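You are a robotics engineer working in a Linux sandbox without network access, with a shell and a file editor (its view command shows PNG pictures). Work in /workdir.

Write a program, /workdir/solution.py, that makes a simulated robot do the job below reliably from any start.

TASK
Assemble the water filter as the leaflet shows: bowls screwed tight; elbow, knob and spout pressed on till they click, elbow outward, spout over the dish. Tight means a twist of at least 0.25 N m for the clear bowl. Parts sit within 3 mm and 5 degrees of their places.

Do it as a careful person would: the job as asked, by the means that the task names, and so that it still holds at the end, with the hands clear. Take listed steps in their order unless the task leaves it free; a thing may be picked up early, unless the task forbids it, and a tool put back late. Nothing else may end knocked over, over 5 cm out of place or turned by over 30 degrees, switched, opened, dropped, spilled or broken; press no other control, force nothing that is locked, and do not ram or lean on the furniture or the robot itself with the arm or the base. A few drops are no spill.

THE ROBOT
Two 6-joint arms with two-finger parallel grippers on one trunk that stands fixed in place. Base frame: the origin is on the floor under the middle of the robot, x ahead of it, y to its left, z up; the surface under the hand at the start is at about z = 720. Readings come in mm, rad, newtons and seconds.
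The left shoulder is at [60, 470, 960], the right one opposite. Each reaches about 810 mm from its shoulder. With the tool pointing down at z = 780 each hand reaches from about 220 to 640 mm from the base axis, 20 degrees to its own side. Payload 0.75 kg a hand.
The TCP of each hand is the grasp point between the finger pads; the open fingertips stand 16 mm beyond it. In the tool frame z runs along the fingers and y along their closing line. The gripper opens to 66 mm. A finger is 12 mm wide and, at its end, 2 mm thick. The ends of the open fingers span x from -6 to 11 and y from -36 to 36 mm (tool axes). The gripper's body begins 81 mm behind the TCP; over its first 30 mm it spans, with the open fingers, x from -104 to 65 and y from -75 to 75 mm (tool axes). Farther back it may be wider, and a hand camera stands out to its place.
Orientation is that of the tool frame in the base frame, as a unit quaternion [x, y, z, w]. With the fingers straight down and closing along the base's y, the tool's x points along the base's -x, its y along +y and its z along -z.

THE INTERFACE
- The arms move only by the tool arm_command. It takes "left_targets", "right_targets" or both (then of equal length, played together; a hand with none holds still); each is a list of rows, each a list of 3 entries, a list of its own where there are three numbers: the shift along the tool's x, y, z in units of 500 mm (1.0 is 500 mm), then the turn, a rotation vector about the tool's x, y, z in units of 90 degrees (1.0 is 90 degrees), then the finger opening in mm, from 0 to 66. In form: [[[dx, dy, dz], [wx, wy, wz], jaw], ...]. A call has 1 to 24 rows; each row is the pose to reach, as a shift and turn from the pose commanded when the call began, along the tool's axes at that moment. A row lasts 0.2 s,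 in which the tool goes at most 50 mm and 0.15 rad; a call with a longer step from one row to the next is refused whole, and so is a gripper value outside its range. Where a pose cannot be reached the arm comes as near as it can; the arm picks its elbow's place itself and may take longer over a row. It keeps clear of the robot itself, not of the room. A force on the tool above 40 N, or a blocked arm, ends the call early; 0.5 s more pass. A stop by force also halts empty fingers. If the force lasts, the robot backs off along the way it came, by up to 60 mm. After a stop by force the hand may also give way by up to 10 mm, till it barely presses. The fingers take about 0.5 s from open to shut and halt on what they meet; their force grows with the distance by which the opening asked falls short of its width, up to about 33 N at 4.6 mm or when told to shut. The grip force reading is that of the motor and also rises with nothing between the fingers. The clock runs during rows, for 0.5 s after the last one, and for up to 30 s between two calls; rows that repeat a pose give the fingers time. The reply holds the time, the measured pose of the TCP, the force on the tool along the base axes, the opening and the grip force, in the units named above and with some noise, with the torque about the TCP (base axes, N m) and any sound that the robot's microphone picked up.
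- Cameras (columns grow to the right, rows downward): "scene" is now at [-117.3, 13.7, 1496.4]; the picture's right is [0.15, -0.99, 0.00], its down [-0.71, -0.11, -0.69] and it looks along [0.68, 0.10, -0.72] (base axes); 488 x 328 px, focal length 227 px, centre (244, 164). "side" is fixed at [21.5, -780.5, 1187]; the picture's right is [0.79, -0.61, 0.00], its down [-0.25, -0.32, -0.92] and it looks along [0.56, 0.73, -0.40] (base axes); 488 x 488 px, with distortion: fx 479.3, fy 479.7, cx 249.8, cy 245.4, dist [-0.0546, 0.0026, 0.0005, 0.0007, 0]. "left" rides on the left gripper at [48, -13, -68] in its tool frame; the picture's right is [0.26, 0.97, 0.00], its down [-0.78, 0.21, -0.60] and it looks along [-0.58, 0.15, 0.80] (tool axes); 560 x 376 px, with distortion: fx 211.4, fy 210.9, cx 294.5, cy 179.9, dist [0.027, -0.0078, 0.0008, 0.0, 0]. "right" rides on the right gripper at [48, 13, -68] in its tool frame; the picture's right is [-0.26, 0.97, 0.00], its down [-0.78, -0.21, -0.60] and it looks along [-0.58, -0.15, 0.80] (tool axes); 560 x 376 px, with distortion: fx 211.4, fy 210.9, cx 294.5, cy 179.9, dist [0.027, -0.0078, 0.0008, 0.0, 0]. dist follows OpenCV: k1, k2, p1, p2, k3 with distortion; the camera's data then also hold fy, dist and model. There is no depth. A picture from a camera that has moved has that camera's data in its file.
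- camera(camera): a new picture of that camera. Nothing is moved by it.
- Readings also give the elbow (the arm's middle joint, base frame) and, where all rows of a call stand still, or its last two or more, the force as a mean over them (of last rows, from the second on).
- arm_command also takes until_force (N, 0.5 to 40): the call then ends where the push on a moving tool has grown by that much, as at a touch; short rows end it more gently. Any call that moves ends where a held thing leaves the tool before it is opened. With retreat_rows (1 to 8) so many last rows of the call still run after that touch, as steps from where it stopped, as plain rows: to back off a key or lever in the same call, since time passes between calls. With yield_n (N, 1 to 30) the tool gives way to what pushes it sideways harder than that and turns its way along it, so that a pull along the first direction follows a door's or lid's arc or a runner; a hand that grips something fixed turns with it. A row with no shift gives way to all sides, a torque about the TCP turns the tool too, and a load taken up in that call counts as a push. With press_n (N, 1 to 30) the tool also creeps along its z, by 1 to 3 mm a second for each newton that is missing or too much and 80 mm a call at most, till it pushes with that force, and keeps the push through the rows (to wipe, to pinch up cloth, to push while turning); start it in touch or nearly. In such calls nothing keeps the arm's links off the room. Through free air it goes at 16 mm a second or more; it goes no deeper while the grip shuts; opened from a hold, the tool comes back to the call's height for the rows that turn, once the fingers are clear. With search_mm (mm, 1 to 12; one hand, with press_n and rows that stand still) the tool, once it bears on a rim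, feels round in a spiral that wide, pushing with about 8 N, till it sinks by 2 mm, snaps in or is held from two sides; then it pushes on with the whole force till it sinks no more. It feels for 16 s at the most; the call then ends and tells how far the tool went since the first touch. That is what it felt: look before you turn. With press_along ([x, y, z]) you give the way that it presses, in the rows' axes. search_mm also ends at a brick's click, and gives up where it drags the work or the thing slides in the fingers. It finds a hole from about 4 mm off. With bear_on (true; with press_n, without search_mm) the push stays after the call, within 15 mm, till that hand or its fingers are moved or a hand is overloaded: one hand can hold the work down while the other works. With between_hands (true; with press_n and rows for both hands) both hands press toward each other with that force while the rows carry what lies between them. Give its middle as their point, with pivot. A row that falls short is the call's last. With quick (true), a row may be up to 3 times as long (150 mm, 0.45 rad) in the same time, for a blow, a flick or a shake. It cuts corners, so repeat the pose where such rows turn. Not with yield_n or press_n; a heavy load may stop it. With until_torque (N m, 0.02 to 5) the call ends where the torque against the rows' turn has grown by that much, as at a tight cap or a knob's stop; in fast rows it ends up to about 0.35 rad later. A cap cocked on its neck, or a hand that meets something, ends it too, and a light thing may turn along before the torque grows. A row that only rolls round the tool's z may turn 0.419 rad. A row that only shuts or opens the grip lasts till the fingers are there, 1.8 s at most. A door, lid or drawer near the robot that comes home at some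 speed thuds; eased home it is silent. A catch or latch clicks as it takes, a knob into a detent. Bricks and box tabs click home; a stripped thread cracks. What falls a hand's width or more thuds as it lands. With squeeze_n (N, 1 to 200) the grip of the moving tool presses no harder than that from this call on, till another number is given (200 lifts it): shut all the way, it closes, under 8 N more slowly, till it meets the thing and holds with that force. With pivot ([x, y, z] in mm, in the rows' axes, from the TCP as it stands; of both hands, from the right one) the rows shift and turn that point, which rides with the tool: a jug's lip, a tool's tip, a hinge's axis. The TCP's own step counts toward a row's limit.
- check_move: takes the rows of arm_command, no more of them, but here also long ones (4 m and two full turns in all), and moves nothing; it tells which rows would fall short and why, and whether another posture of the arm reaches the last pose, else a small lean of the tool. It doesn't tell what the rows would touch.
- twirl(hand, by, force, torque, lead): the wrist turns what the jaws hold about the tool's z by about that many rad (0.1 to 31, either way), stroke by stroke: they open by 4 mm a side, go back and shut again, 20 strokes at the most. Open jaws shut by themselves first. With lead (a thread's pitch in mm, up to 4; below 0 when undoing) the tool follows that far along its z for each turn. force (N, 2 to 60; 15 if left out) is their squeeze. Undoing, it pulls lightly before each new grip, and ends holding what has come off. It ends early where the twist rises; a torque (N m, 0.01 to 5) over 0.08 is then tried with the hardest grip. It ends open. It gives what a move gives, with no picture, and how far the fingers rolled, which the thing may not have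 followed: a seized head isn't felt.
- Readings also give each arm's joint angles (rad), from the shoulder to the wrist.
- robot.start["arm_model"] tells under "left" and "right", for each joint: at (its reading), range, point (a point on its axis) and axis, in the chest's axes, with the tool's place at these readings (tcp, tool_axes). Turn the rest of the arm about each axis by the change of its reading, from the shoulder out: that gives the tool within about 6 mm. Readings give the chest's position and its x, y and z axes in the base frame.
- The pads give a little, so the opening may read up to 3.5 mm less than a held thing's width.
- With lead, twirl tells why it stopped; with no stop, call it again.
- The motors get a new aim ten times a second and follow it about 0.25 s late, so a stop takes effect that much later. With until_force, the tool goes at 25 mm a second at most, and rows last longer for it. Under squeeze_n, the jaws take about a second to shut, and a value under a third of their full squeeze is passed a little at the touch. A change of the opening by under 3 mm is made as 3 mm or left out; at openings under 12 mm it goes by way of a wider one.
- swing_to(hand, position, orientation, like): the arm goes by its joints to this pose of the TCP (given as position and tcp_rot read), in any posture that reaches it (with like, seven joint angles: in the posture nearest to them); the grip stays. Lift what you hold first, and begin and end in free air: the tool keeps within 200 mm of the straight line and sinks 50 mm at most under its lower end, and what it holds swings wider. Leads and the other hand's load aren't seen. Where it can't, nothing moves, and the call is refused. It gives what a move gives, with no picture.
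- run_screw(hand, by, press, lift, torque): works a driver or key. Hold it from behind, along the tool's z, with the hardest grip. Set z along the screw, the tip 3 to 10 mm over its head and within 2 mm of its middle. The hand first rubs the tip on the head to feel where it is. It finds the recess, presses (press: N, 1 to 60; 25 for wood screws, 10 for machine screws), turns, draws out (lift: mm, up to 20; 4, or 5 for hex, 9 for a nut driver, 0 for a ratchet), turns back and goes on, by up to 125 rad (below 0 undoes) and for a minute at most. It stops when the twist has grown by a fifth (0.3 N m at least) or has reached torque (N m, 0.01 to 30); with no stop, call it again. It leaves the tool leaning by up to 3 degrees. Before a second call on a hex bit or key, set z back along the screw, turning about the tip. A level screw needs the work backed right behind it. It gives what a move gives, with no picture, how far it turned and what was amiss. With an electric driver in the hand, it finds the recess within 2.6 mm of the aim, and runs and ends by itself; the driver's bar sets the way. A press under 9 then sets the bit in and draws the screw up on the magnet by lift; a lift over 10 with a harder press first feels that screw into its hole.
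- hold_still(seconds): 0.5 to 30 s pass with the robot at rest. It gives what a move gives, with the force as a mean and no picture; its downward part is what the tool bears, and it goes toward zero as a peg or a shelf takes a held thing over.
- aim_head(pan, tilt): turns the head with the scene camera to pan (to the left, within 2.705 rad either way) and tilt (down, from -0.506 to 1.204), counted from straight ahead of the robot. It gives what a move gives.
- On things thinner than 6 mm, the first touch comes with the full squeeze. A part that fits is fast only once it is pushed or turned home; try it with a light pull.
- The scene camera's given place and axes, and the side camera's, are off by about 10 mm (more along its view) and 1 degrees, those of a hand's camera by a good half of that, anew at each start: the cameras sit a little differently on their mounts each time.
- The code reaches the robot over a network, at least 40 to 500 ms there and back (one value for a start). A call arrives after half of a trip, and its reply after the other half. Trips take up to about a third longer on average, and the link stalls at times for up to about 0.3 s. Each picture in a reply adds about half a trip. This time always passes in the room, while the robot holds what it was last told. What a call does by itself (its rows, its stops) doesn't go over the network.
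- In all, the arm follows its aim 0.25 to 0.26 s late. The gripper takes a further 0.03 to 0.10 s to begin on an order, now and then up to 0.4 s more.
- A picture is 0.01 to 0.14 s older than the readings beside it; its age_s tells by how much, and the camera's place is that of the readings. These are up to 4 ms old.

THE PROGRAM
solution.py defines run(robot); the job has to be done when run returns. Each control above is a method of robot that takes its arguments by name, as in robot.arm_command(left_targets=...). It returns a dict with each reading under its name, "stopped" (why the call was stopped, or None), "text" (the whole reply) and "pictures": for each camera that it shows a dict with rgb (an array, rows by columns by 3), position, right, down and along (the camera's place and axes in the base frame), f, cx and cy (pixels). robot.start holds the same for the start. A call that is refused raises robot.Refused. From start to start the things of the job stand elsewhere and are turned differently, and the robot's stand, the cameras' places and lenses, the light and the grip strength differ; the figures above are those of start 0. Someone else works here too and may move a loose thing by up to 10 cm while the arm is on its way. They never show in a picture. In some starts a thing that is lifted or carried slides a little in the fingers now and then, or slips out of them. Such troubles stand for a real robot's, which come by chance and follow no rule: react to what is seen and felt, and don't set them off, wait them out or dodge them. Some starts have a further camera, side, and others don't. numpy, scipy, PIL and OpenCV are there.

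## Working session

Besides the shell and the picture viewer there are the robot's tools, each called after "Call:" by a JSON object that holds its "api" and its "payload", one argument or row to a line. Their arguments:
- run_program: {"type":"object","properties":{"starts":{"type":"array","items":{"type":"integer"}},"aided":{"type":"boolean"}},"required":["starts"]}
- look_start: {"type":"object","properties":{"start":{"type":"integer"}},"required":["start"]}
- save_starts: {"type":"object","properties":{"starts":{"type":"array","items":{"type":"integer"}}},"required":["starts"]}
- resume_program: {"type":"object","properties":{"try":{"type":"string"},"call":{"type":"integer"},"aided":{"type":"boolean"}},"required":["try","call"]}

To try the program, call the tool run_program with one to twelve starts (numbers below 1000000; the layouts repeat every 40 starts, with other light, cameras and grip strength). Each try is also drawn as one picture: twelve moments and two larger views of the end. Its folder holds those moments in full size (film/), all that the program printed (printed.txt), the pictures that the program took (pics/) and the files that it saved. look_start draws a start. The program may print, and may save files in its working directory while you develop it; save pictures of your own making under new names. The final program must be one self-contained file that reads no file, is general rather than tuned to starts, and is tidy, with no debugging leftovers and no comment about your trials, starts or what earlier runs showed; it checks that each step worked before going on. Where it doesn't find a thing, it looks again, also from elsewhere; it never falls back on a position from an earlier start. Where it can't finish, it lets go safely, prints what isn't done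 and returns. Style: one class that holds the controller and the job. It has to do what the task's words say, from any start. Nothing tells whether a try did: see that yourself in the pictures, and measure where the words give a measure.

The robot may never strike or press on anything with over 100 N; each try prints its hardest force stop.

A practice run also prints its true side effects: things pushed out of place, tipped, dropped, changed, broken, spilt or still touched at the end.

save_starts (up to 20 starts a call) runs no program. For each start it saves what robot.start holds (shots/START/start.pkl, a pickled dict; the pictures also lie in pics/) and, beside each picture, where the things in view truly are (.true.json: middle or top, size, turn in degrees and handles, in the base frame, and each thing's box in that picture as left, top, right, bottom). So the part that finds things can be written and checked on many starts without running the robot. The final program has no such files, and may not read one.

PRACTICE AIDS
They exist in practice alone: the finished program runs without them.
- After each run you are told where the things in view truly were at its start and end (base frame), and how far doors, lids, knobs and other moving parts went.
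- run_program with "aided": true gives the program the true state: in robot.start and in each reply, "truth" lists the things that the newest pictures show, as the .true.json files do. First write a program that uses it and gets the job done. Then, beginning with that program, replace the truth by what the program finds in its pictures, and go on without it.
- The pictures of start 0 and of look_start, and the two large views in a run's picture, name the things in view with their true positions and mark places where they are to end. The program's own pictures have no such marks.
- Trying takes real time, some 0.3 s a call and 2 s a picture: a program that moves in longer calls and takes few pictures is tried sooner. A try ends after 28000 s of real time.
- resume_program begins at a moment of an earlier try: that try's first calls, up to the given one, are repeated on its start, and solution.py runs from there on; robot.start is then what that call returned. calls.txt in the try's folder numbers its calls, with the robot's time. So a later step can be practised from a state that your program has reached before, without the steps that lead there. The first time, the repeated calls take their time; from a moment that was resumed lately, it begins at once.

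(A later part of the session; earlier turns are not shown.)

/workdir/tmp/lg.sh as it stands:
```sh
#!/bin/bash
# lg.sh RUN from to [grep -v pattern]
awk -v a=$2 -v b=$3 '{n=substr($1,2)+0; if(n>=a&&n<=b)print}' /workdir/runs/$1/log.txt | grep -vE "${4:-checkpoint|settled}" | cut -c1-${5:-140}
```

```bash
cd /workdir && sh tmp/lg.sh 051_start229 100 300 '' 170 | head -50; cat dev/src/a_geo.py dev/src/b_vis.py
```

```text
#184 base 0.86 333 [0.69 -1.40 -0.14 0.01 0.16 -0.10]
#184 inspect ring 0.64 61 [-6.4 -10.5 11.7 26.0 15.2 -117.1]
#191 base 0.84 759 [-0.06 1.47 -0.67 -0.03 0.11 0.27]
#191 inspect ring 0.76 184 [-4.6 -8.6 11.4 26.9 15.8 -116.9]
#195 base 0.95 103 [-0.12 0.20 -0.17 0.10 -0.07 0.03]
#199 wipe [1.07 0.63 -7.1] [-4.3 -5.7 8.0]
#200 wipe [7.9 -0.40 -6.5] [-3.2 -5.5 2.40]
#203 base 0.96 103 [-0.06 -0.24 -0.01 0.11 -0.05 0.05]
#203 inspect ring 0.70 30 [-1.17 -0.52 7.3 9.6 14.8 -59.4]
#212 base 0.85 719 [0.16 -0.00 -0.51 -0.06 0.14 -0.09]
#212 inspect ring 0.87 144 [-0.28 -0.82 9.2 19.4 10.6 -118.2]
#214 base 0.80 70 [0.30 -0.51 -1.19 -0.11 -0.04 -0.20]
#221 wipe [-1.58 -3.6 -6.6] [-3.5 4.8 3.8]
#222 wipe [-2.45 -5.9 -9.5] [-0.80 -2.50 7.3]
#225 base 0.90 71 [-0.36 0.09 -0.90 -0.14 -0.00 -0.02]
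#225 inspect ring 0.89 31 [-0.38 0.87 -0.22 -0.24 -0.05 0.00]
#225 truth base [475.0, -49.0] -90.0 ring[0, 135, 30] y-116 t0 ring[-1, 48, 30] y-33 t0
#225 move ring right 1.55 0.53 12.00 4 True
#229 close ring 1.00 87 [0.27 0.55 -1.05 -0.00 0.61 -0.02]
#231 close ring 1.00 77 [-0.08 -0.20 -0.17 0.55 0.00 0.00]
#236 gripped [3.7] [33.2]
#238 held ring 0.80 44 [-0.02 -1.02 0.33 2.12 -0.32 -0.11] [3.7]
#240 held ring 0.58 32 [-0.03 0.26 -0.26 -0.35 -0.27 0.02] [3.7]
#240 base 0.84 206 [-0.06 0.61 -0.06 -0.06 0.02 0.33]
#244 hook [-2.31 0.55 -5.1 -0.03 -12.4 0.13] [-1.20 -1.20 1.60]
#245 hook [-2.21 -0.47 -5.4 0.30 -12.0 -0.24] [-4.5 -4.8 3.1]
#246 hook [0.69 -0.70 -1.01 -0.05 -7.0 -0.54] [-4.2 -6.7 1.80]
#249 raised [1.17 0.54 22.0] [1.90 1.90 -2.00]
#252 base 0.95 270 [0.09 0.09 -0.06 -0.03 -0.11 0.02]
#252 inspect ring 0.82 27 [-0.39 0.17 -0.10 -0.01 -0.27 -0.00]
#252 truth base [475.0, -49.0] -90.0 ring[0, 135, 30] y-116 t0 ring[0, -40, 30] y-152 t0 ring[-1, 48, 30] y-33 t0
"""Assembles the water filter with two soft arms and the cameras on their hands.

Lengths are in mm and angles in rad. A pose is a 4 x 4 matrix in the robot's base frame.
"""
from contextlib import suppress
from functools import lru_cache
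from itertools import permutations, product
from types import SimpleNamespace as NS

import cv2
import numpy as np
from scipy.sparse.csgraph import dijkstra
from scipy.spatial.transform import Rotation

cv2.setNumThreads(1)
X, Y, Z = np.eye(3)
TABLE = 720.0


# ---------------------------------------------------------------- geometry

def dot(a, b):
    return np.einsum('...i,...i', a, b)


def norm(v):
    return np.sqrt(dot(v, v))


def unit(v):
    v = np.asarray(v, float)
    return v / np.maximum(norm(v), 1e-9)[..., None]


def cross(a, b):
    return a[..., [1, 2, 0]] * b[..., [2, 0, 1]] - a[..., [2, 0, 1]] * b[..., [1, 2, 0]]


def shift(p):
    """The pose, or the poses, that shift by p."""
    p = np.asarray(p, float)
    T = np.tile(np.eye(4), p.shape[:-1] + (1, 1))
    T[..., :3, 3] = p
    return T


def spin(axis, angle):
    """The pose, or the poses, that turn about axis 0, 1 or 2."""
    T = np.tile(np.eye(4), np.shape(angle) + (1, 1))
    i, j = (axis + 1) % 3, (axis + 2) % 3
    T[..., i, i] = T[..., j, j] = np.cos(angle)
    T[..., j, i] = np.sin(angle)
    T[..., i, j] = -T[..., j, i]
    return T


def frame(origin, z, x):
    """The pose with this origin and z axis whose x axis comes nearest to x."""
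    z = unit(z)
    y = unit(cross(z, np.asarray(x, float)))
    T = shift(origin + 0 * y)
    T[..., :3, :3] = np.stack(np.broadcast_arrays(cross(y, z), y, z), -1)
    return T


def inv(T):
    back = shift(-np.einsum('...ji,...j', T[..., :3, :3], T[..., :3, 3]))
    back[..., :3, :3] = np.swapaxes(T[..., :3, :3], -1, -2)
    return back


def carry(T, points):
    """Points of a frame, seen from outside of it."""
    origin = T[..., :3, 3] if np.ndim(points) == 1 else T[..., None, :3, 3]
    return np.asarray(points, float) @ np.swapaxes(T[..., :3, :3], -1, -2) + origin


def twist(x):
    """The pose of a shift and a rotation vector."""
    T = shift(x[..., :3])
    T[..., :3, :3] = Rotation.from_rotvec(x[..., 3:]).as_matrix()
    return T


def untwist(T):
    return np.concatenate([T[..., :3, 3], Rotation.from_matrix(T[..., :3, :3]).as_rotvec()], -1)


def angle(a, b):
    return np.arccos(np.clip(dot(unit(a), unit(b)), -1, 1))


def yaw_of(T):
    return np.arctan2(T[1, 0], T[0, 0])


def belief(mm, degrees, axes=np.eye(4)):
    """The information matrix of a pose that is known this well along and about some axes, given in its frame."""
    spread = np.r_[np.broadcast_to(mm, 3), np.radians(np.broadcast_to(degrees, 3))]
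    J = untwist(inv(axes) @ twist(1e-4 * np.eye(6)) @ axes) * 1e4 / spread
    return J @ J.T


def mesh(*ranges):
    """All combinations of the given values, one flat array for each range."""
    return [a.ravel() for a in np.meshgrid(*ranges, indexing='ij')]


# ---------------------------------------------------------------- the arms

SIDES = dict(left=1, right=-1)
LINKS = ((2, (0, 0, 0)), (1, (59.6, 0, 300)), (1, (0, 0, 300)), (2, (0, 0, 0)), (1, (0, 0, 0)), (2, (0, 0, 199.75)))
LOW = np.array([-2.0, -1.7, 0.5, -2.9, 0.25, -2.95])
HIGH = np.array([2.0, 1.2, 2.75, 2.9, 2.12, 2.95])
# How far each joint trails its aim: by itself, for each N m of weight, and the same two against its motion.
LAG = np.array([[0, 0, 5.5, 0], [6.5, -3.6, 7, 0.8], [0, -3.2, 5.5, 0], [0, 0, 1.5, 0], [-1.5, 0, 1.5, 0], [0, 0, 3, 0]]) * 1e-3
GIVE = np.array([5.7, 5.7, 4.5, 15, 15, 30]) * 1e-3  # How far each joint gives for each N m.
ERROR_SPREAD = np.r_[8, 8, 8, np.radians([1.5, 2, 2, 4, 4, 4]), 0.7, 0.7, 0.7, np.radians([0.3, 0.3, 0.3])]


def links(root, q):
    """The frames at the far end of each link, for joint angles q."""
    T, frames = shift(root), []
    for j, (axis, length) in enumerate(LINKS):
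        T = T @ spin(axis, q[..., j]) @ shift(length)
        frames.append(T)
    return frames


def joints_for(root, T):
    """The joint angles that give the tool poses T. Out of reach, the elbow comes out nearly straight."""
    wrist = T[..., :3, 3] - T[..., :3, 2] * LINKS[5][1][2] - root
    (offset, _, upper), lower = LINKS[1][1], LINKS[2][1][2]
    kink, upper = np.arctan2(offset, upper), np.hypot(offset, upper)
    waist = np.arctan2(wrist[..., 1], wrist[..., 0])
    bend = np.arccos(np.clip((dot(wrist, wrist) - upper ** 2 - lower ** 2) / (2 * upper * lower), -1, 0.963))
    shoulder = angle(wrist, Z) - np.arctan2(lower * np.sin(bend), upper + lower * np.cos(bend)) - kink
    M = spin(1, -shoulder - bend - kink) @ spin(2, -waist) @ T
    return np.stack([waist, shoulder, bend + kink, np.arctan2(M[..., 1, 2], M[..., 0, 2]),
                     np.arccos(np.clip(M[..., 2, 2], -1, 1)), np.arctan2(M[..., 2, 1], -M[..., 2, 0])], -1)


def leverage(q, point):
    """The torque on each joint for each N that pushes up at a point of the tool."""
    frames = links(np.zeros(3), q)
    pivots = np.array([np.zeros(3)] + [T[:3, 3] for T in frames[:-1]])
    return cross(np.array([T[:3, axis] for T, (axis, _) in zip(frames, LINKS)]), carry(frames[-1], point) - pivots)[:, 2] / 1000


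def lag_terms(q, trend):
    """What each joint's lag depends on: the torque of the arm's weight and which way it last went."""
    frames = links(np.zeros(3), q)
    F = [T[..., :3, 3] for T in frames]
    masses = ((0.8, F[1] / 2), (0.7, (F[1] + F[2]) / 2), (0.9, 0.45 * F[5] + 0.55 * F[2]))
    torque = np.stack([sum(dot(frames[j][..., :3, LINKS[j][0]], cross(centre - F[min(j - 1, 2) if j else 0], -9.81e-3 * mass * Z))
                           for mass, centre in masses[max(0, min(j - 1, 2)):]) for j in range(6)], -1)
    return np.stack(np.broadcast_arrays(1.0, torque, trend, trend * np.abs(torque)), -1)


def pointing(place, heading, tilt, roll=0.0):
    """A tool pose that leans by tilt from straight down toward heading, the camera behind it."""
    return shift(place) @ spin(2, heading) @ spin(1, np.pi - tilt) @ spin(2, roll)


# ---------------------------------------------------------------- seeing

# Log brightness, red over green, blue over green, and the spreads of brightness and hue.
COLOURS = dict(white=(0.6, 0, 0, 0.4, 0.15), shade=(-0.1, 0, 0, 0.4, 0.15), grey=(0.25, 0, 0.02, 0.6, 0.14),
               black=(-1.3, -0.05, 0, 0.5, 0.18), slate=(-0.8, -0.04, 0.04, 0.45, 0.15), chrome=(0.1, 0, 0, 1.5, 0.14),
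               blue=(-0.3, -0.55, 0.5, 0.7, 0.28), red=(-0.25, 0.98, -0.1, 0.6, 0.33), orange=(-0.4, 0.5, -0.5, 0.6, 0.25),
               green=(-0.45, -0.8, -0.5, 0.6, 0.28), brass=(-0.2, 0.25, -0.9, 0.6, 0.35), wood=(-0.25, 0.35, -0.42, 0.6, 0.2),
               table=(-0.15, -0.235, -0.2, 0.5, 0.12), glass=(-0.45, -0.26, -0.11, 0.3, 0.08), finger=(-1.5, 0, 0, 0.6, 0.3))
NAMES = list(COLOURS)
TONES = np.array(list(COLOURS.values()), np.float32)
BLUR = 0.3  # Pixels by which an outline looks drawn in.


def tone(rgb):
    log = np.log(rgb + 0.08)
    return np.stack([np.log(rgb.mean(-1) + 0.02), log[..., 0] - log[..., 1], log[..., 2] - log[..., 1]], -1)


def likeness(tones, known):
    """How like a known colour the tones are, from 0 to 1."""
    d = tones - known[..., :3]
    d = (d[..., 0] / known[..., 3]) ** 2 + (d[..., 1] ** 2 + d[..., 2] ** 2) / known[..., 4] ** 2
    return 1 / (1 + 0.5 * d + 0.25 * d * d)


def shape(rounds=(), boxes=(), tubes=(), lines=(), step=3.0):
    """The edges and solids of a thing, as short pieces of rounded creases between two faces.

    rounds: foot, axis, length, radius, bore, bevel, colours of side, end and bore, and letters
    for what shows (side, foot, top; in capitals, the bore's rim). boxes: corners, bevel, colour.
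    tubes: points, radius, colour. lines: ends, outward direction, number of pieces, colour.
    """
    rows, solids = [], []

    def add(points, tangent, face_a, face_b, radius, colour_a, colour_b):
        rest = np.tile([radius, NAMES.index(colour_a), NAMES.index(colour_b)], (len(points), 1))
        rows.append(np.hstack([points] + [np.broadcast_to(v, points.shape) for v in (tangent, face_a, face_b)] + [rest]))

    def along(length):
        count = max(1, round(length / step))
        return (np.arange(count)[:, None] + 0.5) / count

    for foot, axis, length, radius, bore, bevel, colours, shows in rounds:
        side, end, inner = (colours.split() * 3)[:3]
        foot, axis = np.array(foot, float), unit(axis)
        turn = 2 * np.pi * along(max(2 * np.pi * radius, 12 * step))
        across = unit(cross(axis, X if abs(axis[0]) < 0.9 else Y))
        out = np.cos(turn) * across + np.sin(turn) * cross(axis, across)
        solids.append(np.r_[foot, axis, length, radius, bore])
        if 's' in shows:
            add(foot + axis * length * along(length), axis, 0, 0, radius, side, side)
        for letter, centre, up in (('f', foot, -axis), ('t', foot + axis * length, axis)):
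            if letter in shows:
                add(centre - up * bevel + out * (radius - bevel), cross(axis, out), up, out, bevel, end, side)
            if letter.upper() in shows:
                add(centre + out * bore, cross(axis, out), up, -out, 0, end, inner)
    for low, high, bevel, colour in boxes:
        low, size = np.add(low, bevel), np.subtract(high, low) - 2 * bevel
        for i, s, t in zip(*mesh(range(3), (0, 1), (0, 1))):
            e, f, g = np.roll(np.eye(3), -i, 0)
            if i == 2 or (t, s)[i]:
                add(low + size * (s * f + t * g + e * along(size[i] / 2)), e, f * (2 * s - 1), g * (2 * t - 1), bevel, colour, colour)
    for points, radius, colour in tubes:
            add(a + (b - a) * along(norm(b - a)), unit(b - a), 0, 0, radius, colour, colour)
            solids.append(np.r_[a, unit(b - a), norm(b - a), radius, 0])
    for a, b, out, count, colour in lines:
        add(a + (b - a) * along(count * step), unit(b - a), out, out, 0, colour, colour)
    A = np.concatenate(rows)
    return NS(points=A[:, :3], tangent=A[:, 3:6], face_a=A[:, 6:9], face_b=A[:, 9:12], radius=A[:, 12:13],
              colour_a=A[:, 13].astype(int), colour_b=A[:, 14].astype(int), solids=np.reshape(solids, (-1, 9)),
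              boxes=[(np.add(low, 0.4 * bevel), np.subtract(high, 0.4 * bevel)) for low, high, bevel, _ in boxes])


def hidden(form, eye, points, grow=-0.3):
    """Which points the solids of a shape hide from the eye."""
    ray, far = unit(points - eye), norm(points - eye)[:, None] - 0.7
    foot, axis, (length, radius, bore) = form.solids[:, :3], form.solids[:, 3:6], form.solids[:, 6:].T
    start = eye - foot
    start_z, ray_z = dot(start, axis), ray @ axis.T + 1e-9
    slope = np.maximum(1 - ray_z ** 2, 1e-9)
    middle, miss = (ray_z * start_z - ray @ start.T) / slope, dot(start, start) - start_z ** 2
    wall, hole = (np.sqrt(np.maximum(middle ** 2 - (miss - r * r) / slope, 0))
                  for r in (radius + grow, np.maximum(bore - grow, 0) * (bore > 0)))
    ends = np.array([-grow - start_z, length + grow - start_z])[:, None] / ray_z
    enter = np.maximum(np.maximum(ends.min(0), middle - wall), 0)
    leave = np.minimum(np.minimum(ends.max(0), middle + wall), far)
    hollow = np.maximum(np.minimum(leave, middle + hole) - np.maximum(enter, middle - hole), 0)
    covered = (leave - enter - hollow > 0.05).any(1)
    for low, high in form.boxes:
        ends = np.array([low - grow - eye, high + grow - eye])[:, None] / (ray + 1e-9)
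        covered |= np.minimum(ends.max(0).min(1), far[:, 0]) > np.maximum(ends.min(0).max(1), 0)
    return covered


def contour(form, eye, keep=None):
    """The outlines and the borders between colours that a shape shows to the eye."""
    view = eye - form.points
    view -= form.tangent * dot(view, form.tangent)[:, None]
    sine, view = np.minimum(form.radius / (norm(view)[:, None] + 1e-9), 1), unit(view)
    aside, count = cross(form.tangent, view) * np.sqrt(1 - sine ** 2), len(view)
    normal = np.concatenate([sine * view + aside, sine * view - aside, unit(form.face_a + form.face_b)])
    source, facing_a, facing_b = np.arange(3 * count) % count, dot(view, form.face_a), dot(view, form.face_b)
    points = form.points[source] + normal * form.radius[source]
    out = np.concatenate([normal[:2 * count], form.face_b - form.face_a])
    colour = np.concatenate([np.where(facing_a > 0, form.colour_a, form.colour_b)] * 2 + [form.colour_a])
    if keep is None:
        shown = (dot(normal, form.face_a[source]) >= 0) & (dot(normal, form.face_b[source]) >= 0)
        shown[2 * count:] = (facing_a > 0.1) & (facing_b > 0.1) & (form.colour_a != form.colour_b)
        keep = np.flatnonzero(shown)
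        keep = keep[~hidden(form, eye, points[keep])]
    return NS(points=points[keep], tangent=form.tangent[source[keep]], out=out[keep], colour=colour[keep], keep=keep)


def table_colour(rgb):
    """The mean colour of the green table in a picture, which serves as white balance."""
    pixels = rgb[::3, ::3].reshape(-1, 3).astype(np.float32) + 1
    red, blue = np.log(pixels[:, [0, 2]] / pixels[:, 1:2]).T
    green = (red + blue < -0.33) & (red < -0.1) & (red > -0.7) & (blue < -0.05) & (pixels[:, 1] > 45)
    return np.median(pixels[green], 0) if green.mean() > 0.02 else None


def camera_pose(picture):
    return frame(np.array(picture['position'], float), picture['along'], picture['right'])


def make_view(picture, table):
    """A picture in balanced colours, with its lens and its camera's pose as the robot gives it."""
    rgb = cv2.GaussianBlur(picture['rgb'].astype(np.float32), (0, 0), 0.6) * np.float32([0.77, 1, 0.8] / table)
    return NS(rgb=rgb, focal=np.array([picture['f'], picture.get('fy', picture['f'])]),
              centre=np.array([picture['cx'], picture['cy']]) - 0.5, dist=picture.get('dist', np.zeros(5)),
              pose=camera_pose(picture), free=np.ones(rgb.shape[:2], np.uint8))


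def project(view, points):
    """The pixels of points in the camera's frame."""
    depth = np.maximum(points[..., 2], 1.0)
    x, y = points[..., 0] / depth, points[..., 1] / depth
    r, (k1, k2, p1, p2, k3) = np.minimum(x * x + y * y, 4), view.dist
    gain = 1 + r * (k1 + r * (k2 + r * k3))
    return np.stack([x * gain + 2 * p1 * x * y + p2 * (r + 2 * x * x),
                     y * gain + 2 * p2 * x * y + p1 * (r + 2 * y * y)], -1) * view.focal + view.centre


def sample(image, pixels):
    pixels = pixels.astype(np.float32)
    values = cv2.remap(image, pixels.reshape(-1, *pixels.shape[-2:]), None, cv2.INTER_LINEAR)
    return values.reshape(pixels.shape[:-1] + image.shape[2:])


def find_edges(view, form, T, reach, others=()):
    """Seeks a shape's edges within reach pixels. T and the poses of others are in the camera's frame."""
    lines = contour(form, inv(T)[:3, 3])
    points, turn = carry(T, lines.points), T[:3, :3].T
    pixels = project(view, points)
    tangent, out = (project(view, points + 0.1 * v @ turn) - pixels for v in (lines.tangent, lines.out))
    normal = unit(tangent[:, ::-1] * [1, -1])
    normal *= np.sign(dot(normal, out))[:, None]
    seen = (points[:, 2] > 15) & (pixels > 3).all(1) & (pixels < np.array(view.free.shape[::-1]) - 4).all(1)
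    if seen.any():
        seen &= sample(view.free, pixels) > 0
    for other, pose in others:
        seen[seen] = ~hidden(other, inv(pose)[:3, 3], carry(inv(pose), points[seen]), 1.0)
    edges = NS(points=lines.points[seen], normal=normal[seen], at=pixels[seen], keep=lines.keep[seen],
               colour=lines.colour[seen], size=10 * norm(tangent[seen]), weight=np.zeros(seen.sum()))
    if not seen.any():
        return edges
    steps = np.arange(-reach - 2, reach + 3.0)
    probes = edges.at[:, None] + steps[:, None] * edges.normal[:, None]
    rgb, free = sample(view.rgb, probes), sample(view.free, probes) > 0
    like, slope = likeness(tone(rgb), TONES[edges.colour][:, None]), norm(rgb[:, 2:] - rgb[:, :-2])
    before, here, after = slope[:, :-2], slope[:, 1:-1], slope[:, 2:]
    leaves_colour = np.maximum(like[:, :-4], like[:, 1:-3]) - np.minimum(like[:, 4:], like[:, 3:-1])
    mirrors = edges.colour[:, None] == NAMES.index('chrome')
    score = np.clip(3 * leaves_colour, 0.3 * mirrors, 1) * np.minimum(here / 0.25, 1)
    score *= (here >= before) & (here > after) & free[:, :-4] & free[:, 4:]
    best = np.arange(len(score)), np.argmax(score * np.exp(-0.5 * (steps[2:-2] / (0.7 * reach + 0.5)) ** 2), 1)
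    fine = 0.5 * (before - after)[best] / np.minimum((before - 2 * here + after)[best], -1e-6)
    edges.weight = score[best] * (score[best] > 0.1)
    edges.at = edges.at + (steps[2:-2][best[1]] + (fine + BLUR) * (edges.weight > 0))[:, None] * edges.normal
    return edges


def misses(view, edges, T):
    """How many pixels each edge is missed by, and how a twist of the shape changes that."""
    points = carry(T, edges.points)
    pixels = project(view, points + 0.01 * np.r_[np.zeros((1, 3)), T[:3, :3].T][:, None])
    slope = 100 * dot(edges.normal, pixels[1:] - pixels[0]).T
    return dot(edges.normal, edges.at - pixels[0]), np.c_[slope, cross(edges.points, slope)]


def fit(views, form, guess, known, reaches=(12, 8, 5, 3, 2), others=(), start=None):
    """Moves a shape till its edges lie on those in the views. known is the information on the guess."""
    T, eyes = guess if start is None else start, [inv(view.pose) for view in views]
    for reach in reaches:
        found = [find_edges(view, form, eye @ T, reach, [(f, eye @ pose) for f, pose in others])
                 for view, eye in zip(views, eyes)]
        trust = np.concatenate([edges.weight * np.minimum(edges.size / 1.5, 1) for edges in found])
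        if (trust > 0).sum() < 6:
            return NS(pose=T, share=0.0, count=0, merit=-np.inf, info=0 * known, edges=found, hit=trust < 0)
        for scale in (0.6, 0.3, 0.25):
            miss, J = map(np.concatenate, zip(*(misses(v, e, eye @ T) for v, e, eye in zip(views, found, eyes))))
            weighted = J.T * trust / ((1 + (miss / (scale * reach)) ** 2) * (0.7 + 0.15 * reach)) ** 2
            T = T @ twist(np.linalg.solve(weighted @ J + known, weighted @ miss - known @ untwist(inv(guess) @ T)))
    hit = (trust > 0) & (np.abs(miss) < 1.2)
    return NS(pose=T, share=hit.mean(), count=int(hit.sum()), merit=3 * hit.sum() - 2 * len(hit), info=weighted @ J,
              edges=found, hit=hit)


def fit_arc(views, form, guess, span, others=(), hinge=np.eye(4)):
    """Fits the spout at the turn about a hinge's z axis, within span degrees of the guess, at which its arc shows best."""
    results, known = [], belief((1, 1, 4), (1.5, 1.5, 10))
    for turn in np.arange(-span, span + 1, 2):
        result = fit(views, form, guess @ hinge @ spin(2, np.radians(turn)) @ inv(hinge), known, (4, 3, 2), others)
        on_arc = np.concatenate([edges.points[:, 0] > 15 for edges in result.edges])
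        support = np.concatenate([edges.weight for edges in result.edges]) * result.hit
        result.merit = support[on_arc].sum() / (on_arc.sum() + 10) - 0.12 * (abs(turn) > 14)
        results.append(result)
    return max(results, key=lambda result: result.merit)


def finger_lines(width, depth):
    """For each finger its outer edge and its pad's far edge, at these depths behind the tip."""
    depth = np.asarray(depth, float)[:, None]
    outer = [8.2, width / 2 + 2.08, 16] + depth * [0.203, 0.435, -1]
    pad = [-1.5, width / 2 - 0.07, 16] + depth * [-0.363, 0.101, -1]
    return [(side, outer * [1, side, 1], pad * [1, side, 1]) for side in (1, -1)]


def finger_shape(width):
    lines = []
    for side, outer, pad in finger_lines(width, (0, 2, 45, 55)):
        lines += [(outer[1], outer[2], X, 30, 'finger'), (pad[1], pad[3], -side * Y, 30, 'finger'),
                  (pad[0] + 6.7 * X, pad[0] + 1.7 * X, Z, 10, 'finger')]
    return shape(lines=lines)


def mask_fingers(view, mount, width):
    for side, outer, pad in finger_lines(width, np.linspace(0, 56, 5)):
        knuckle = [(x, side * (width / 2 + y), z) for x, z in ((22, -40), (30, -49), (26, -58), (20, -72), (-30, -85)) for y in (8, 25)]
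        for points in (np.r_[outer, pad, outer[:1] - 2 * X], np.r_[knuckle, pad[-1:]]):
            hull = cv2.convexHull(project(view, carry(inv(mount), points)).round().astype(np.int32))
            cv2.fillConvexPoly(view.free, hull, 0)
            cv2.polylines(view.free, [hull], True, 0, 3)


# ---------------------------------------------------------------- the table as a chart

CELL, MARGIN = 4.0, 70


def chart(views, low=(100, -760), high=(940, 720)):
    """Cells on the table, and for each how far the views agree on a colour at some height over it."""
    cells = np.stack(np.meshgrid(*map(np.arange, low, high, (CELL, CELL)), indexing='ij'), -1).astype(np.float32)

    @lru_cache(3)
    def layer(height):
        seen = []
        for view in views:
            local = carry(inv(view.pose), np.dstack([cells, np.full(cells.shape[:2], TABLE + height)])).astype(np.float32)
            pixels, far = project(view, local), norm(local)
            weight = sample(view.free, pixels) * (local[..., 2] > 0.45 * far) * (400 / np.maximum(far, 250)) ** 3
            seen.append((weight > 0.03, weight[weight > 0.03], tone(sample(view.rgb, pixels)[weight > 0.03])))
        return seen

    @lru_cache(None)
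    def agreement(colour, height):
        total, count = np.zeros((2,) + cells.shape[:2], np.float32)
        for where, weight, tones in layer(height):
            total[where] += weight * likeness(tones, TONES[NAMES.index(colour)])
            count[where] += weight
        return np.pad(total / (count + 0.02), MARGIN)

    return NS(cells=cells, agreement=agreement)


def table_top(table):
    """The outline of the green table top on a chart."""
    green = table.agreement('table', 0)[MARGIN:-MARGIN, MARGIN:-MARGIN] > 0.45
    green = cv2.morphologyEx(green.astype(np.uint8), cv2.MORPH_OPEN, np.ones((9, 9), np.uint8))
    return cv2.boxPoints(cv2.minAreaRect(table.cells[green > 0]))


def outline_of(pose, low, high):
    """The outline of a box as seen from above."""
    return carry(pose, block(*zip(low[:2], high[:2]), 0))[[0, 1, 3, 2], :2]


def inside(outline, places):
    """How far places lie within a rectangle."""
    inward = unit(np.roll(outline, -1, 0) - outline)
    return dot(places[..., None, :2] - outline, inward).min(-1)


def match(table, kind, rest, yaws, count, outline=None):
    """The poses, with their scores, at which a thing's probes (colour, weight, points) best find their colours.

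    Each eighth of a turn gives its own best places, so that a thing's look-alike turns are all tried.
    """
    rows, columns = table.cells.shape[:2]
    rest, scores = shift(-carry(rest, kind.middle) * [1, 1, 0]) @ rest, np.zeros((len(yaws), rows, columns), np.float32)
    spots = [(2 * round(z / 2) if z < 12 else 6 * round(z / 6), x, y, colour, weight / len(points))
             for colour, weight, points in kind.probes for x, y, z in carry(rest, points)]
    for height, x, y, colour, weight in sorted(spots):
        seen = weight * table.agreement(colour, max(height, 0))
        for score, (i, j) in zip(scores, (carry(spin(2, yaws), [x, y, 0])[:, :2] / CELL + MARGIN).round().astype(int)):
            score += seen[i:i + rows, j:j + columns]
    if outline is not None:
        scores *= inside(outline, table.cells) > 5
    found = []
    for sector in np.array_split(np.arange(len(yaws)), min(8, len(yaws))):
        score, yaw = scores[sector].max(0), yaws[sector][scores[sector].argmax(0)]
        peaks = np.argwhere((score == cv2.dilate(score, np.ones((11, 11), np.uint8))) & (score > 0.15))
        for i, j in peaks[np.argsort(-score[tuple(peaks.T)])[:count]]:
            found.append((score[i, j], shift([*table.cells[i, j], TABLE]) @ spin(2, yaw[i, j]) @ rest))
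    return found


def best_of(found, count):
    return sorted(found, key=lambda entry: -entry[0])[:count]


def visibility(view, points):
    """The share of the points that lie in the free part of a view."""
    local = carry(inv(view.pose), points)
    return np.mean(sample(view.free, project(view, local)) * (local[:, 2] > 0.45 * norm(local)))
```

```bash
cd /workdir && cat dev/src/c_models.py dev/src/e_find.py
```

```text
# ---------------------------------------------------------------- the things

NECKS = (133.7, 46.5, -40.7)
DECK, NECK_TOP, TRAY, PEG_TOP = 27.5, 42.7, 9.7, 41.4
INLET, TAP, OUTLET, SEAT = (0.2, 198.8), (-27.9, -113.9), (24.25, -114), (0, -185)
CANDLES, PRESS_FITS = ('sediment', 'carbon', 'ceramic'), ('elbow', 'knob', 'spout')
STEPS = [(name, shift([0, y, height])) for names, height in ((3 * ['ring'], DECK), (CANDLES, DECK), (3 * ['bowl'], DECK + 4))
         for name, y in zip(names, NECKS)]
STEPS += [('elbow', shift([*INLET, DECK]) @ spin(2, np.pi / 2)), ('knob', shift([*TAP, DECK])), ('dish', shift([*SEAT, TRAY])),
          ('grid', shift([*SEAT, TRAY + 19])), ('spout', shift([*OUTLET, DECK]) @ spin(2, np.arctan2(*np.subtract(SEAT, OUTLET)[::-1])))]
MOVABLE = {name for name, _ in STEPS} - {'ring'}  # What can be set down on the table and taken anew.
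PITCH, TIGHT = 3.0, 0.46  # The bowls' thread, and the twist to be read at the wrist, its friction included.
HOOK = np.radians(12)  # How far a ring is tilted to hook it over its neck.
UPRIGHT = np.eye(4)
END_FOR_END = shift(94.5 * Z) @ spin(0, np.pi)  # A candle's ends are alike.
AROUND = np.radians(np.arange(0, 360, 15))
COCKED = [spin(2, turn) @ shift([foot, 0, 2]) @ spin(1, tilt) @ shift([-27, 0, -2])  # How a ring may lean on its neck.
          for foot, tilt in ((26.5, 0.3), (31.5, 0.44), (38, 0.44), (45, 0.42)) for turn in AROUND]
STAND_OFF, LIFT = 55.0, 40.0
REGRASP = 2.5  # The cost of setting a thing down on its way.
PAD, TIP = np.array([2.5, 0, 9]), np.array([2.7, 0, 16])
LOOKOUTS = ((400, 120, 965, -0.5, 0), (490, 130, 1020, -0.4, 0.2), (540, 310, 1020, 0, 0.25), (550, 470, 965, -0.1, 0.1),
            (420, 500, 965, -0.1, 0), (400, 330, 965, 0.1, 0), (230, 170, 965, -0.4, 0), (250, 330, 965, -0.1, -0.1), (250, 470, 965, 0.1, 0))


def bulk(rounds=(), boxes=()):
    """The room that a thing takes: cylinders (foot, axis, length, radius, bore) and boxes (corners)."""
    rounds = [(np.array(foot, float), unit(axis), *sizes) for foot, axis, *sizes in rounds]
    balls, turn = [], np.linspace(0, 2 * np.pi, 10, endpoint=False)
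    for foot, axis, length, radius, _ in rounds:
        if length > 2 * radius or radius < 6:
            heights = np.linspace(min(radius, length / 2), max(length - radius, length / 2), int(length / max(radius, 8)) + 1)
            balls += [np.r_[foot + height * axis, radius] for height in heights]
        if radius >= 6:
            rim = carry(frame(foot, axis, axis[[1, 2, 0]]), radius * np.c_[np.cos(turn), np.sin(turn), 0 * turn])
            balls += list(np.c_[np.r_[rim, rim + length * axis], np.zeros(20)])
    balls += [np.r_[corner, 0] for low, high in boxes for corner in zip(*mesh(*zip(low, high)))]
    return NS(rounds=rounds, boxes=np.reshape(boxes, (-1, 2, 3)), balls=np.array(balls))


def distance(room, points):
    """How far points, given in a thing's frame, are outside of it."""
    beyond = []
    for foot, axis, length, radius, bore in room.rounds:
        height = (points - foot) @ axis
        out = norm(points - foot - height[..., None] * axis)
        beyond.append(np.stack([np.maximum(out - radius, bore - out) if bore else out - radius, np.maximum(-height, height - length)], -1))
    beyond += [np.maximum(low - points, points - high) for low, high in room.boxes]
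    return np.min([norm(np.maximum(b, 0)) + np.minimum(b.max(-1), 0) for b in beyond], 0)


def hand_balls(side, width):
    """Balls that cover the hand at this opening, as x, y, z and radius in the tool's frame."""
    balls = [(x, y * (width / 2 + out), 16 - depth, 0.03 * depth)
             for depth in (0, 6, 13, 22, 33, 46, 62) for y in (1, -1) for x in (8 + 0.25 * depth, -3 - 0.36 * depth)
             for out in (0.1 * depth, 2.3 + min(0.435 * depth, 25))]
    balls += [(20, y * (width / 2 + out), -52, 10) for y in (1, -1) for out in (13, 19)]
    balls += [(x, y, -84, 23) for x in (-14, 8) for y in (-58, -29, 0, 29, 58)]
    balls += [(44, -10 * side, -75, 25), (-96, 0, -111, 28), (-58, 0, -116, 26), (0, 0, -125, 34), (0, 0, -165, 34), (0, 0, -205, 42)]
    return np.array(balls)


def opening_for(width):
    return min(width + 11.5, 66.0)


def grips(point, width, tilts, headings=(0,), pad=8.0, penalty=0.0):
    """Ways to hold a thing, with a point of it between the pads, pad mm beyond the TCP."""
    heading, tilt = np.radians(mesh(headings, tilts))
    return [(T, width, penalty) for T in pointing(np.array(point, float), heading, tilt) @ shift([-2.5, 0, -pad])]


def circle(radius, height, count=8):
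    turn = np.linspace(0, 2 * np.pi, count, endpoint=False)
    return np.c_[radius * np.cos(turn), radius * np.sin(turn), np.full(count, height)]


def block(xs, ys, zs):
    return np.c_[tuple(mesh(xs, ys, zs))]


def kind(form, room, probes, holds, rests, rise, mouth, symmetric=True, drop=0.0, clarity=0.4):
    """A kind of part. Its origin is where it meets its seat, and z points up from there.

    At the height rise it is clear of the seat, at mouth it begins to enter, and at drop it is let go.
    clarity is the share of its edges that has to show where it is said to be.
    """
    poses, widths, penalties = map(np.array, zip(*holds))
    return NS(form=form, room=room, probes=probes, holds=poses, widths=widths, penalties=penalties, rests=rests, rise=rise,
              mouth=mouth, symmetric=symmetric, drop=drop, clarity=clarity, middle=room.balls[:, :3].mean(0))


def lying(height, droop=0.0, roll=0.0):
    return shift(height * Z) @ spin(1, np.radians(90 + droop)) @ spin(2, np.radians(roll))


def ring_kind():
    form = shape(tubes=[(circle(27, 2, 48)[np.arange(-1, 48)], 2.0, 'red')])
    probes = ('red', 2, circle(27, 2, 24)), ('red', -1, circle(18, 2)), ('red', -1, circle(36, 2))
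    holds = grips((0, 27, 2), 4, range(-60, 61, 10), (0, 180), pad=12) + grips((0, 27, 2), 4, range(-60, 61, 15), (0, 180), 8.5, 2)
    rests = [UPRIGHT, shift(12 * Z), shift(DECK * Z), shift((DECK + 12) * Z) @ spin(1, 0.4)]
    return kind(form, bulk([((0, 0, 0), Z, 4, 29, 25)]), probes, holds, rests, 31, 15, drop=19, clarity=0.55)


def candle_kind(colour):
    form = shape([((0, 0, 0), Z, 4.5, 20.4, 0, 0.7, 'grey', 'f'), ((0, 0, 4.5), Z, 85.5, 19.8, 0, 0, colour, 's'),
                  ((0, 0, 90), Z, 4.5, 20.4, 6.4, 0.7, 'grey grey black', 'tTf')])
    holds = grips((0, 0, 78), 40, range(-90, 91, 10)) + grips((0, 0, 58), 40, range(-90, 91, 15), penalty=0.3)
    probes = ((colour, 0.7, np.r_[circle(12, 12, 4), circle(12, 36, 4), circle(12, 60, 4)]), ('grey', 0.4, circle(14, 93, 6)),
              ('table', 0.2, circle(32, 0)), (colour, -0.4, circle(34, 12)), ('grey', -0.3, circle(32, 93, 6)))
    return kind(form, bulk([((0, 0, 0), Z, 95, 20.5, 0)]), probes, holds, [UPRIGHT, lying(20.5)], 38, 22)


def bowl_kind():
    form = shape([((0, 0, 0), Z, 16, 29, 24.6, 0.7, 'blue', 'sftFT'), ((0, 0, 16), Z, 83, 26, 25.99, 5, 'glass', 'st')])
    holds = grips((0, 0, 80), 52, range(-100, 101, 10)) + grips((0, 0, 55), 52, range(-105, 106, 15), penalty=0.3)
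    holds += grips((0, 0, 32), 52, range(45, 136, 15), pad=10, penalty=1) + grips((0, 0, 8), 58, range(60, 136, 15), penalty=1)
    holds += grips((0, 0, 82), 52, range(-100, 101, 20), pad=12, penalty=1.5)
    probes = (('blue', 1, circle(27, 8, 12)), ('glass', 0.4, np.r_[circle(14, 54, 4), circle(14, 84, 4)]),
              ('blue', -0.5, np.r_[circle(40, 8), circle(14, 54, 4)]))
    room = bulk([((0, 0, 0), Z, 16, 29, 0), ((0, 0, 16), Z, 83, 26, 0)])
    return kind(form, room, probes, holds, [UPRIGHT, lying(29.5, 2)], 104, 11, drop=8, clarity=0.27)


def elbow_kind():
    form = shape([((0, 0, 0), Z, 31, 9.6, 5, 0.7, 'blue', 'sf'), ((0, 0, 24), Z, 10, 9.6, 0, 3, 'blue', 't'),
                  ((0, 0, 24.8), X, 21.2, 6.1, 0, 0, 'blue', 's'), ((21.2, 0, 24.8), X, 5.1, 7.3, 0, 0.7, 'blue', 'sft')], step=1.5)
    holds = grips((0, 0, 23), 19, range(-70, 71, 10), (0, 180))
    for pad in (11, 13):
        holds += grips((8.3, 0, 24.8), 36, range(-120, 121, 15), (83, 90, 97, -83, -90, -97), pad, pad / 3 - 2.5)
        for turn in np.radians((85, 95, -85, -95)):
            end_to_end = grips((0, 0, 0), 34, range(-45, 46, 15), (0, 180), pad, pad / 3 - 2)
            holds += [(shift(17 * Z) @ spin(0, turn) @ T, *rest) for T, *rest in end_to_end]
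    probes = (('blue', 0.6, block((-5, 5), 0, (4, 16, 29))), ('blue', 0.4, block((15, 22), 0, 25)),
              ('blue', -0.9, np.r_[block((-19, 22), 0, 4), block((-19, 36), 0, 25), block((0, 20), 0, 43), [(0, 0, -10)]]))
    return kind(form, bulk([((0, 0, 0), Z, 34, 9.6, 0), ((0, 0, 24.8), X, 26.3, 7.3, 0)]), probes, holds,
                [UPRIGHT, lying(9.6, 2, 85), lying(9.6, 2, -85)], 28, 14, symmetric=False)


def knob_kind():
    form = shape([((0, 0, 0), Z, 21, 14, 0, 1.5, 'green', 'sft')], step=2)
    probes = ('green', 1, circle(8, 18)), ('green', -0.7, circle(24, 18))
    return kind(form, bulk([((0, 0, 0), Z, 21, 14, 0)]), probes, grips((0, 0, 13), 28, range(-70, 71, 10)), [UPRIGHT], 28, 14)


def dish_kind():
    form = shape([((0, 0, 0), Z, 23.6, 28, 24.3, 0.7, 'slate slate black', 'sftT')])
    probes = ('slate', 1, np.r_[circle(22, 24, 12), circle(22, 6), circle(8, 6, 4)]), ('slate', -0.8, circle(37, 24, 12))
    return kind(form, bulk([((0, 0, 0), Z, 24, 28, 0)]), probes, grips((0, 0, 16), 56, range(-60, 61, 10), pad=10), [UPRIGHT], 22, 6)


def grid_kind():
    form = shape([((0, 0, 5), Z, 9, 28, 0, 0.3, 'table chrome', 't')])
    probes = ('grey', 1, np.r_[circle(23, 13, 12), circle(10, 13, 6)]), ('grey', -0.8, circle(35, 13, 12))
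    return kind(form, bulk([((0, 0, 0), Z, 14, 28, 0)]), probes, grips((0, 0, 10), 56, range(-60, 61, 10), pad=12), [UPRIGHT], 22, 5)


def either_way(*angles):
    return [sign * value for sign in (1, -1) for value in angles]


def spout_kind(on_peg=False):
    """The thin stem swings in the fingers, so the spout is set on its peg by its socket, and then turned by its top."""
    x, z = np.array([(0, 37), (0, 130), (9, 142.5), (20, 149.5), (55, 150.5), (71, 144), (75, 131), (75.5, 111)]).T
    tube = np.c_[x, 0 * x, z]
    form = shape([((0, 0, 0), Z, 29, 9.5, 0, 0.7, 'chrome', 'sf'), ((0, 0, 28), Z, 9, 9.5, 0, 8, 'chrome', 't')],
                 tubes=[(tube, 3.85, 'chrome')])
    room = bulk([((0, 0, 0), Z, 31, 10, 0)] + [(a, b - a, norm(b - a), 4.3, 0) for a, b in zip(tube, tube[1:])])
    if on_peg:
        holds = grips((0, 0, 128), 8, range(-50, 51, 10), (0, 180), 9)
        holds += grips((0, 0, 114), 8, either_way(35, 50, 65), either_way(30, 60, 90, 120, 150), 11, 3)
        holds += grips((0, 0, 46), 8, either_way(35, 50, 65), either_way(30, 60, 90, 120, 150), 11, 8)
    else:
        holds = grips((0, 0, 18), 20, either_way(48, 54, 60, 70, 85, 100, 115), either_way(60, 75, 90, 105, 120), 10.5)
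        for piece, pad, penalty in ((shift(48 * Z), 11.5, 1), (shift(80 * Z), 12.5, 1.5), (shift(115 * Z), 13, 2),
                                    (shift([37, 0, 150]) @ spin(1, np.pi / 2), 13.5, 2.5), (shift([75, 0, 122]), 13.5, 3)):
            holds += [(piece @ T, *rest) for T, *rest in grips((0, 0, 0), 8, either_way(55, 72, 90, 108, 125), either_way(78, 90, 102), pad, penalty)]
    core = np.r_[block(0, 0, (8, 22, 45, 60, 75, 90, 105, 120)), tube[2:], [(37, 0, 152)]]
    beside = np.r_[block((-12, 12), 0, (45, 75, 105)), block(37, 0, (140, 164)), block((63, 88), 0, 120)]
    probes = ('chrome', 1, core), ('chrome', -0.8, beside)
    rests = [lying(height, droop, roll) for height, droop in ((11, 2.5), (11, -2), (17, 5), (10.5, -9)) for roll in (90, -90)]
    return kind(form, room, probes, holds, rests, 28, 14, symmetric=False, clarity=0.36)


def base_kind():
    necks = [((0, y, DECK), Z, NECK_TOP - DECK, 24.5, 21.05) for y in NECKS]
    spigots = [((0, y, DECK), Z, 22.1, 5.9, 0) for y in NECKS]
    pegs = [((*place, DECK), Z, PEG_TOP - DECK, radius, 0) for place, radius in ((INLET, 4.8), (TAP, 3.9), (OUTLET, 6.4))]
    seat = ((*SEAT, TRAY), Z, 6.3, 32, 28.8)
    body, tray = ((-49.9, -141.5, 0), (49.9, 223.5, DECK)), ((-37.8, -223.5, 0), (37.8, -138.5, TRAY))
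    form = shape([(*r, 0, 'white white shade', 'T') for r in necks + [seat]] + [(*r, 0, 'shade white', 't') for r in spigots]
                 + [(*r, 0.7, colour, 'st') for r, colour in zip(pegs, ('blue', 'brass', 'shade'))],
                 [(*body, 4.75, 'white'), (*tray, 1, 'white')])
    return NS(form=form, room=bulk(necks + spigots + pegs + [seat], [body, tray]), middle=np.zeros(3))


def fixture(form, room, probes, rest=UPRIGHT):
    return NS(form=form, room=room, probes=probes, rests=[rest], symmetric=False, middle=room.balls[:, :3].mean(0))


def rack_kind():
    plate = (-30.5, -124, 0), (30.5, 124, 4)
    probes = (('wood', 0.7, block((-24, 24), np.linspace(-117, 117, 9), 4)), ('wood', 0.7, block((-24, 0, 24), (-117, 117), 4)),
              ('wood', -0.8, np.r_[block((-39, 39), (-100, 0, 100), 4), block((-15, 15), (-133, 133), 4)]))
    return fixture(shape(boxes=[(*plate, 0.5, 'wood')]), bulk(boxes=[plate] + [((x - 4, -120, 0), (x + 4, 120, 12)) for x in (-13.5, 13.5)]), probes)


def stand_kind():
    plate, post = ((-29, -90, 0), (29, 90, 7)), ((-14, -78, 0), Z, 114)
    probes = (('wood', 0.6, block((-22, 22), np.linspace(-82, 82, 6), 4)), ('wood', 0.4, block(-14, -78, (36, 60, 84, 102))),
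              ('wood', -0.8, np.r_[block((-38, 38), (-60, 0, 60), 4), block((-15, 15), (-99, 99), 4)]))
    room = bulk([(*post, 10, 0), ((8, -5, 0), Z, 21, 6.5, 0), ((8, 54, 0), Z, 21, 4.5, 0)], [plate])
    return fixture(shape([(*post, 9, 0, 1, 'wood', 'st')], [(*plate, 0.5, 'wood')]), room, probes)


def leaflet_kind():
    lines = [(-205 * Y, 205 * Y, -Z, 80, 'grey')] + [(210 * out + 5 * Z, 210 * out + 120 * Z, out, 30, 'grey') for out in (Y, -Y)]
    probes = (('grey', 1, block(0, np.linspace(-200, 200, 11), (13, 40, 101))), ('table', 0.5, block(-9, np.linspace(-200, 200, 11), -4)),
              ('table', 0.5, block(0, (-221, 221), (13, 40))))
    return fixture(shape(lines=lines), bulk(boxes=[((-4, -214, 0), (100, 214, 301))]), probes, spin(1, np.radians(27)))


KINDS = dict(leaflet=leaflet_kind(), stand=stand_kind(), rack=rack_kind(),
             ring=ring_kind(), sediment=candle_kind('grey'), carbon=candle_kind('black'), ceramic=candle_kind('orange'),
             bowl=bowl_kind(), elbow=elbow_kind(), knob=knob_kind(), dish=dish_kind(), grid=grid_kind(), spout=spout_kind())
ON_PEG = dict(KINDS, spout=spout_kind(on_peg=True))
BASE = base_kind()
BASE.probes = (('white', 1.0, block((-36, 36), np.linspace(-130, 210, 12), DECK)), ('white', 0.2, block((-20, 20), (-170, -205), TRAY)),
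               ('table', 0.4, block((-90, 68), np.linspace(-130, 210, 8), DECK)), ('table', 0.3, block((-30, 0, 30), (-250, 244), DECK)))
ON_STAND = shift([8, -5, 7]) @ spin(2, np.arctan2(-73, -22))
UNSEEN = bulk(boxes=[((-500, -900, 0), (500, 900, 170)), ((150, -300, 0), (500, 300, 275))])
HAND = bulk([(-400 * Z, Z, 380, 120, 0)])
BODY = bulk(boxes=[((-400, -700, 750), (158, 700, 835))])
# The robot keeps these balls round its hand off its body.
BODY_GUARD = np.array([(x, side * y, z, radius) for side in (1, -1)
                       for x, y, z, radius in ((0, 25, -9, 53), (-48, 36, -40, 41), (-2, 29, -87, 76), (-107, 31, -101, 35))])

    # ------------------------------------------------------------ finding things

    def named(self, name):
        return [thing for thing in self.things if thing.name == name]

    @staticmethod
    def nearest_views(views, room, pose, count=4):
        """The views that show most of a thing, from closest by."""
        points = carry(pose, room.balls[:, :3])
        worth = [visibility(view, points) ** 2 / norm(view.pose[:3, 3] - points.mean(0)) for view in views]
        return [views[i] for i in np.argsort(worth)[::-1][:count] if worth[i] > 0] or views[:1]

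    def may_rest(self, thing, pose, slack):
        """Whether this place is not taken by anything else."""
        kind = thing.kind
        if min(norm((carry(pose, kind.middle) - arm.root)[:2]) for arm in self.arms) > 800 and thing.name != 'leaflet':
            return False
        for other in self.things:
            if other is not thing and other.pose is not None:
                apart = 100 if {thing.name, other.name} == {'rack', 'stand'} else 25 * (other.name == thing.name)
                if norm(carry(other.pose, other.kind.middle) - carry(pose, kind.middle)) < apart:
                    return False
        cores = [foot + axis * length / 2 for foot, axis, length, _, bore in kind.room.rounds if not bore]
        points = carry(pose, np.vstack([kind.room.balls[:, :3], kind.probes[0][2]] + cores))
        points[:, 2] = np.maximum(points[:, 2], TABLE)
        return self.gaps(points, 0, self.obstacles([thing])).min() > -slack

    def candidates(self, thing, views, table, count):
        """Fits of a thing at its likeliest places, the best first. What has been carried may also have come down on the base."""
        kind, found, results = thing.kind, [], []
        levels = [(0, self.table)]
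        if thing.tried and thing.name in MOVABLE:
            levels += [(high[2], outline_of(self.base, low, high)) for low, high in BASE.room.boxes]
        for rest, (level, outline) in product(kind.rests, levels):
            step = 360 if kind.symmetric and rest[2, 2] > 0.99 else 4 if np.ptp(kind.room.balls[:, :3]) > 130 else 15
            spots = match(table, kind, shift(level * Z) @ rest, np.radians(np.arange(0, 360, step)), 4 + count, outline)
            found += best_of([(score, pose) for score, pose in best_of(spots, 32) if self.may_rest(thing, pose, 10)], 2 + 4 * count)
        found = best_of(found, 6 + 6 * count)
        if thing.name == 'spout':
            found += [(0.6, stand.pose @ ON_STAND) for stand in self.named('stand') if stand.pose is not None]
        for score, pose in found:
            near = self.nearest_views(views, kind.room, pose)
            leeway = dict(spout=6, elbow=5, ring=4).get(thing.name, 1.5)
            result = self.refit(near, thing, pose, (10, leeway), (leeway, 10), (7, 5, 3, 2))
            result = self.refit(near, thing, result.pose, (10, leeway), (leeway, 10), (4, 3, 2))
            result.worth = result.count / (result.count / max(result.share, 0.01) + 15) + 0.5 * score
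            results.append(result)
        return sorted(results, key=lambda result: -result.worth)

    def locate(self, things, views, table):
        """Seeks these things on a chart of the views. Those not found are left without a pose."""
        for thing in things:
            thing.pose = None
        for name in KINDS:
            wanted = [thing for thing in things if thing.name == name]
            for result in self.candidates(wanted[0], views, table, len(wanted)) if wanted else ():
                if wanted and result.share > 0.42 and result.worth > 0.68 and self.may_rest(wanted[0], result.pose, 5):
                    self.note('found', name, result.worth, result.share, untwist(result.pose))
                    wanted.pop(0).pose = result.pose

    def viewpoints(self, arm, targets, count, away=(170, 260), lean=0.7):
        """Free and widely differing postures from which the hand's camera sees these targets."""
        targets = targets[self.random.integers(len(targets), size=900)]
        heading, tilt, roll, away = self.random.uniform((-1.0, -0.1, -1.2, away[0]), (1.0, lean, 1.2, away[1]), (900, 4)).T
        heading += np.arctan2(*(targets - arm.root).T[1::-1])
        q = self.solve(arm, pointing(targets, heading, tilt, roll) @ shift(away[:, None] * -Z))
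        q = q[((q > LOW + 0.1) & (q < HIGH - 0.1)).all(1) & (np.abs(q[:, 5]) < 1.9) & (self.body_gap(arm, q) > 20)]
        q = q[(self.clearance(arm, q, self.swept_balls(arm), self.in_the_way(arm)) > 20) & (self.tool(arm, q)[:, 2, 3] > TABLE + 140)]
        tour = [q[np.argmin(norm(q - np.median(q, 0)))]] if len(q) else []
        while 0 < len(tour) < count:
            tour.append(q[np.argmax(norm((q[:, None] - tour) * [3, 2, 2, 1, 1.5, 0.7]).min(1))])
        return tour

    def views_of(self, place, count, scatter=0.0, away=(170, 260)):
        """Views of a place by the hand on its side."""
        arm = min(self.arms, key=lambda arm: norm(arm.root - place))
        arm.jaw = 66.0
        return [self.look_from(arm, q) for q in self.viewpoints(arm, place + circle(scatter, 0), count, away)]

    def survey(self, things, views=None):
        """Seeks these things on the whole table, in new views as long as any is missing."""
        for _ in range(3):
            views = views or [view for arm in self.arms for view in self.overview(arm, 1.0)]
            table = chart(views)
            self.table = table_top(table) if self.table is None else self.table
            self.locate(things, views, table)
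            things, views = [thing for thing in things if thing.pose is None], None
            if not things:
                return

    def seek(self, thing):
        """Finds a thing again that is no longer where it was, close by or else anywhere."""
        if thing.pose is not None:
            place = np.r_[carry(thing.pose, thing.kind.middle)[:2], TABLE + 20]
            views = self.views_of(place, 4, 50, (200, 280))
            self.locate([thing], views, chart(views, place[:2] - 240, place[:2] + 240))
        if thing.pose is None:
            self.survey([thing])
```

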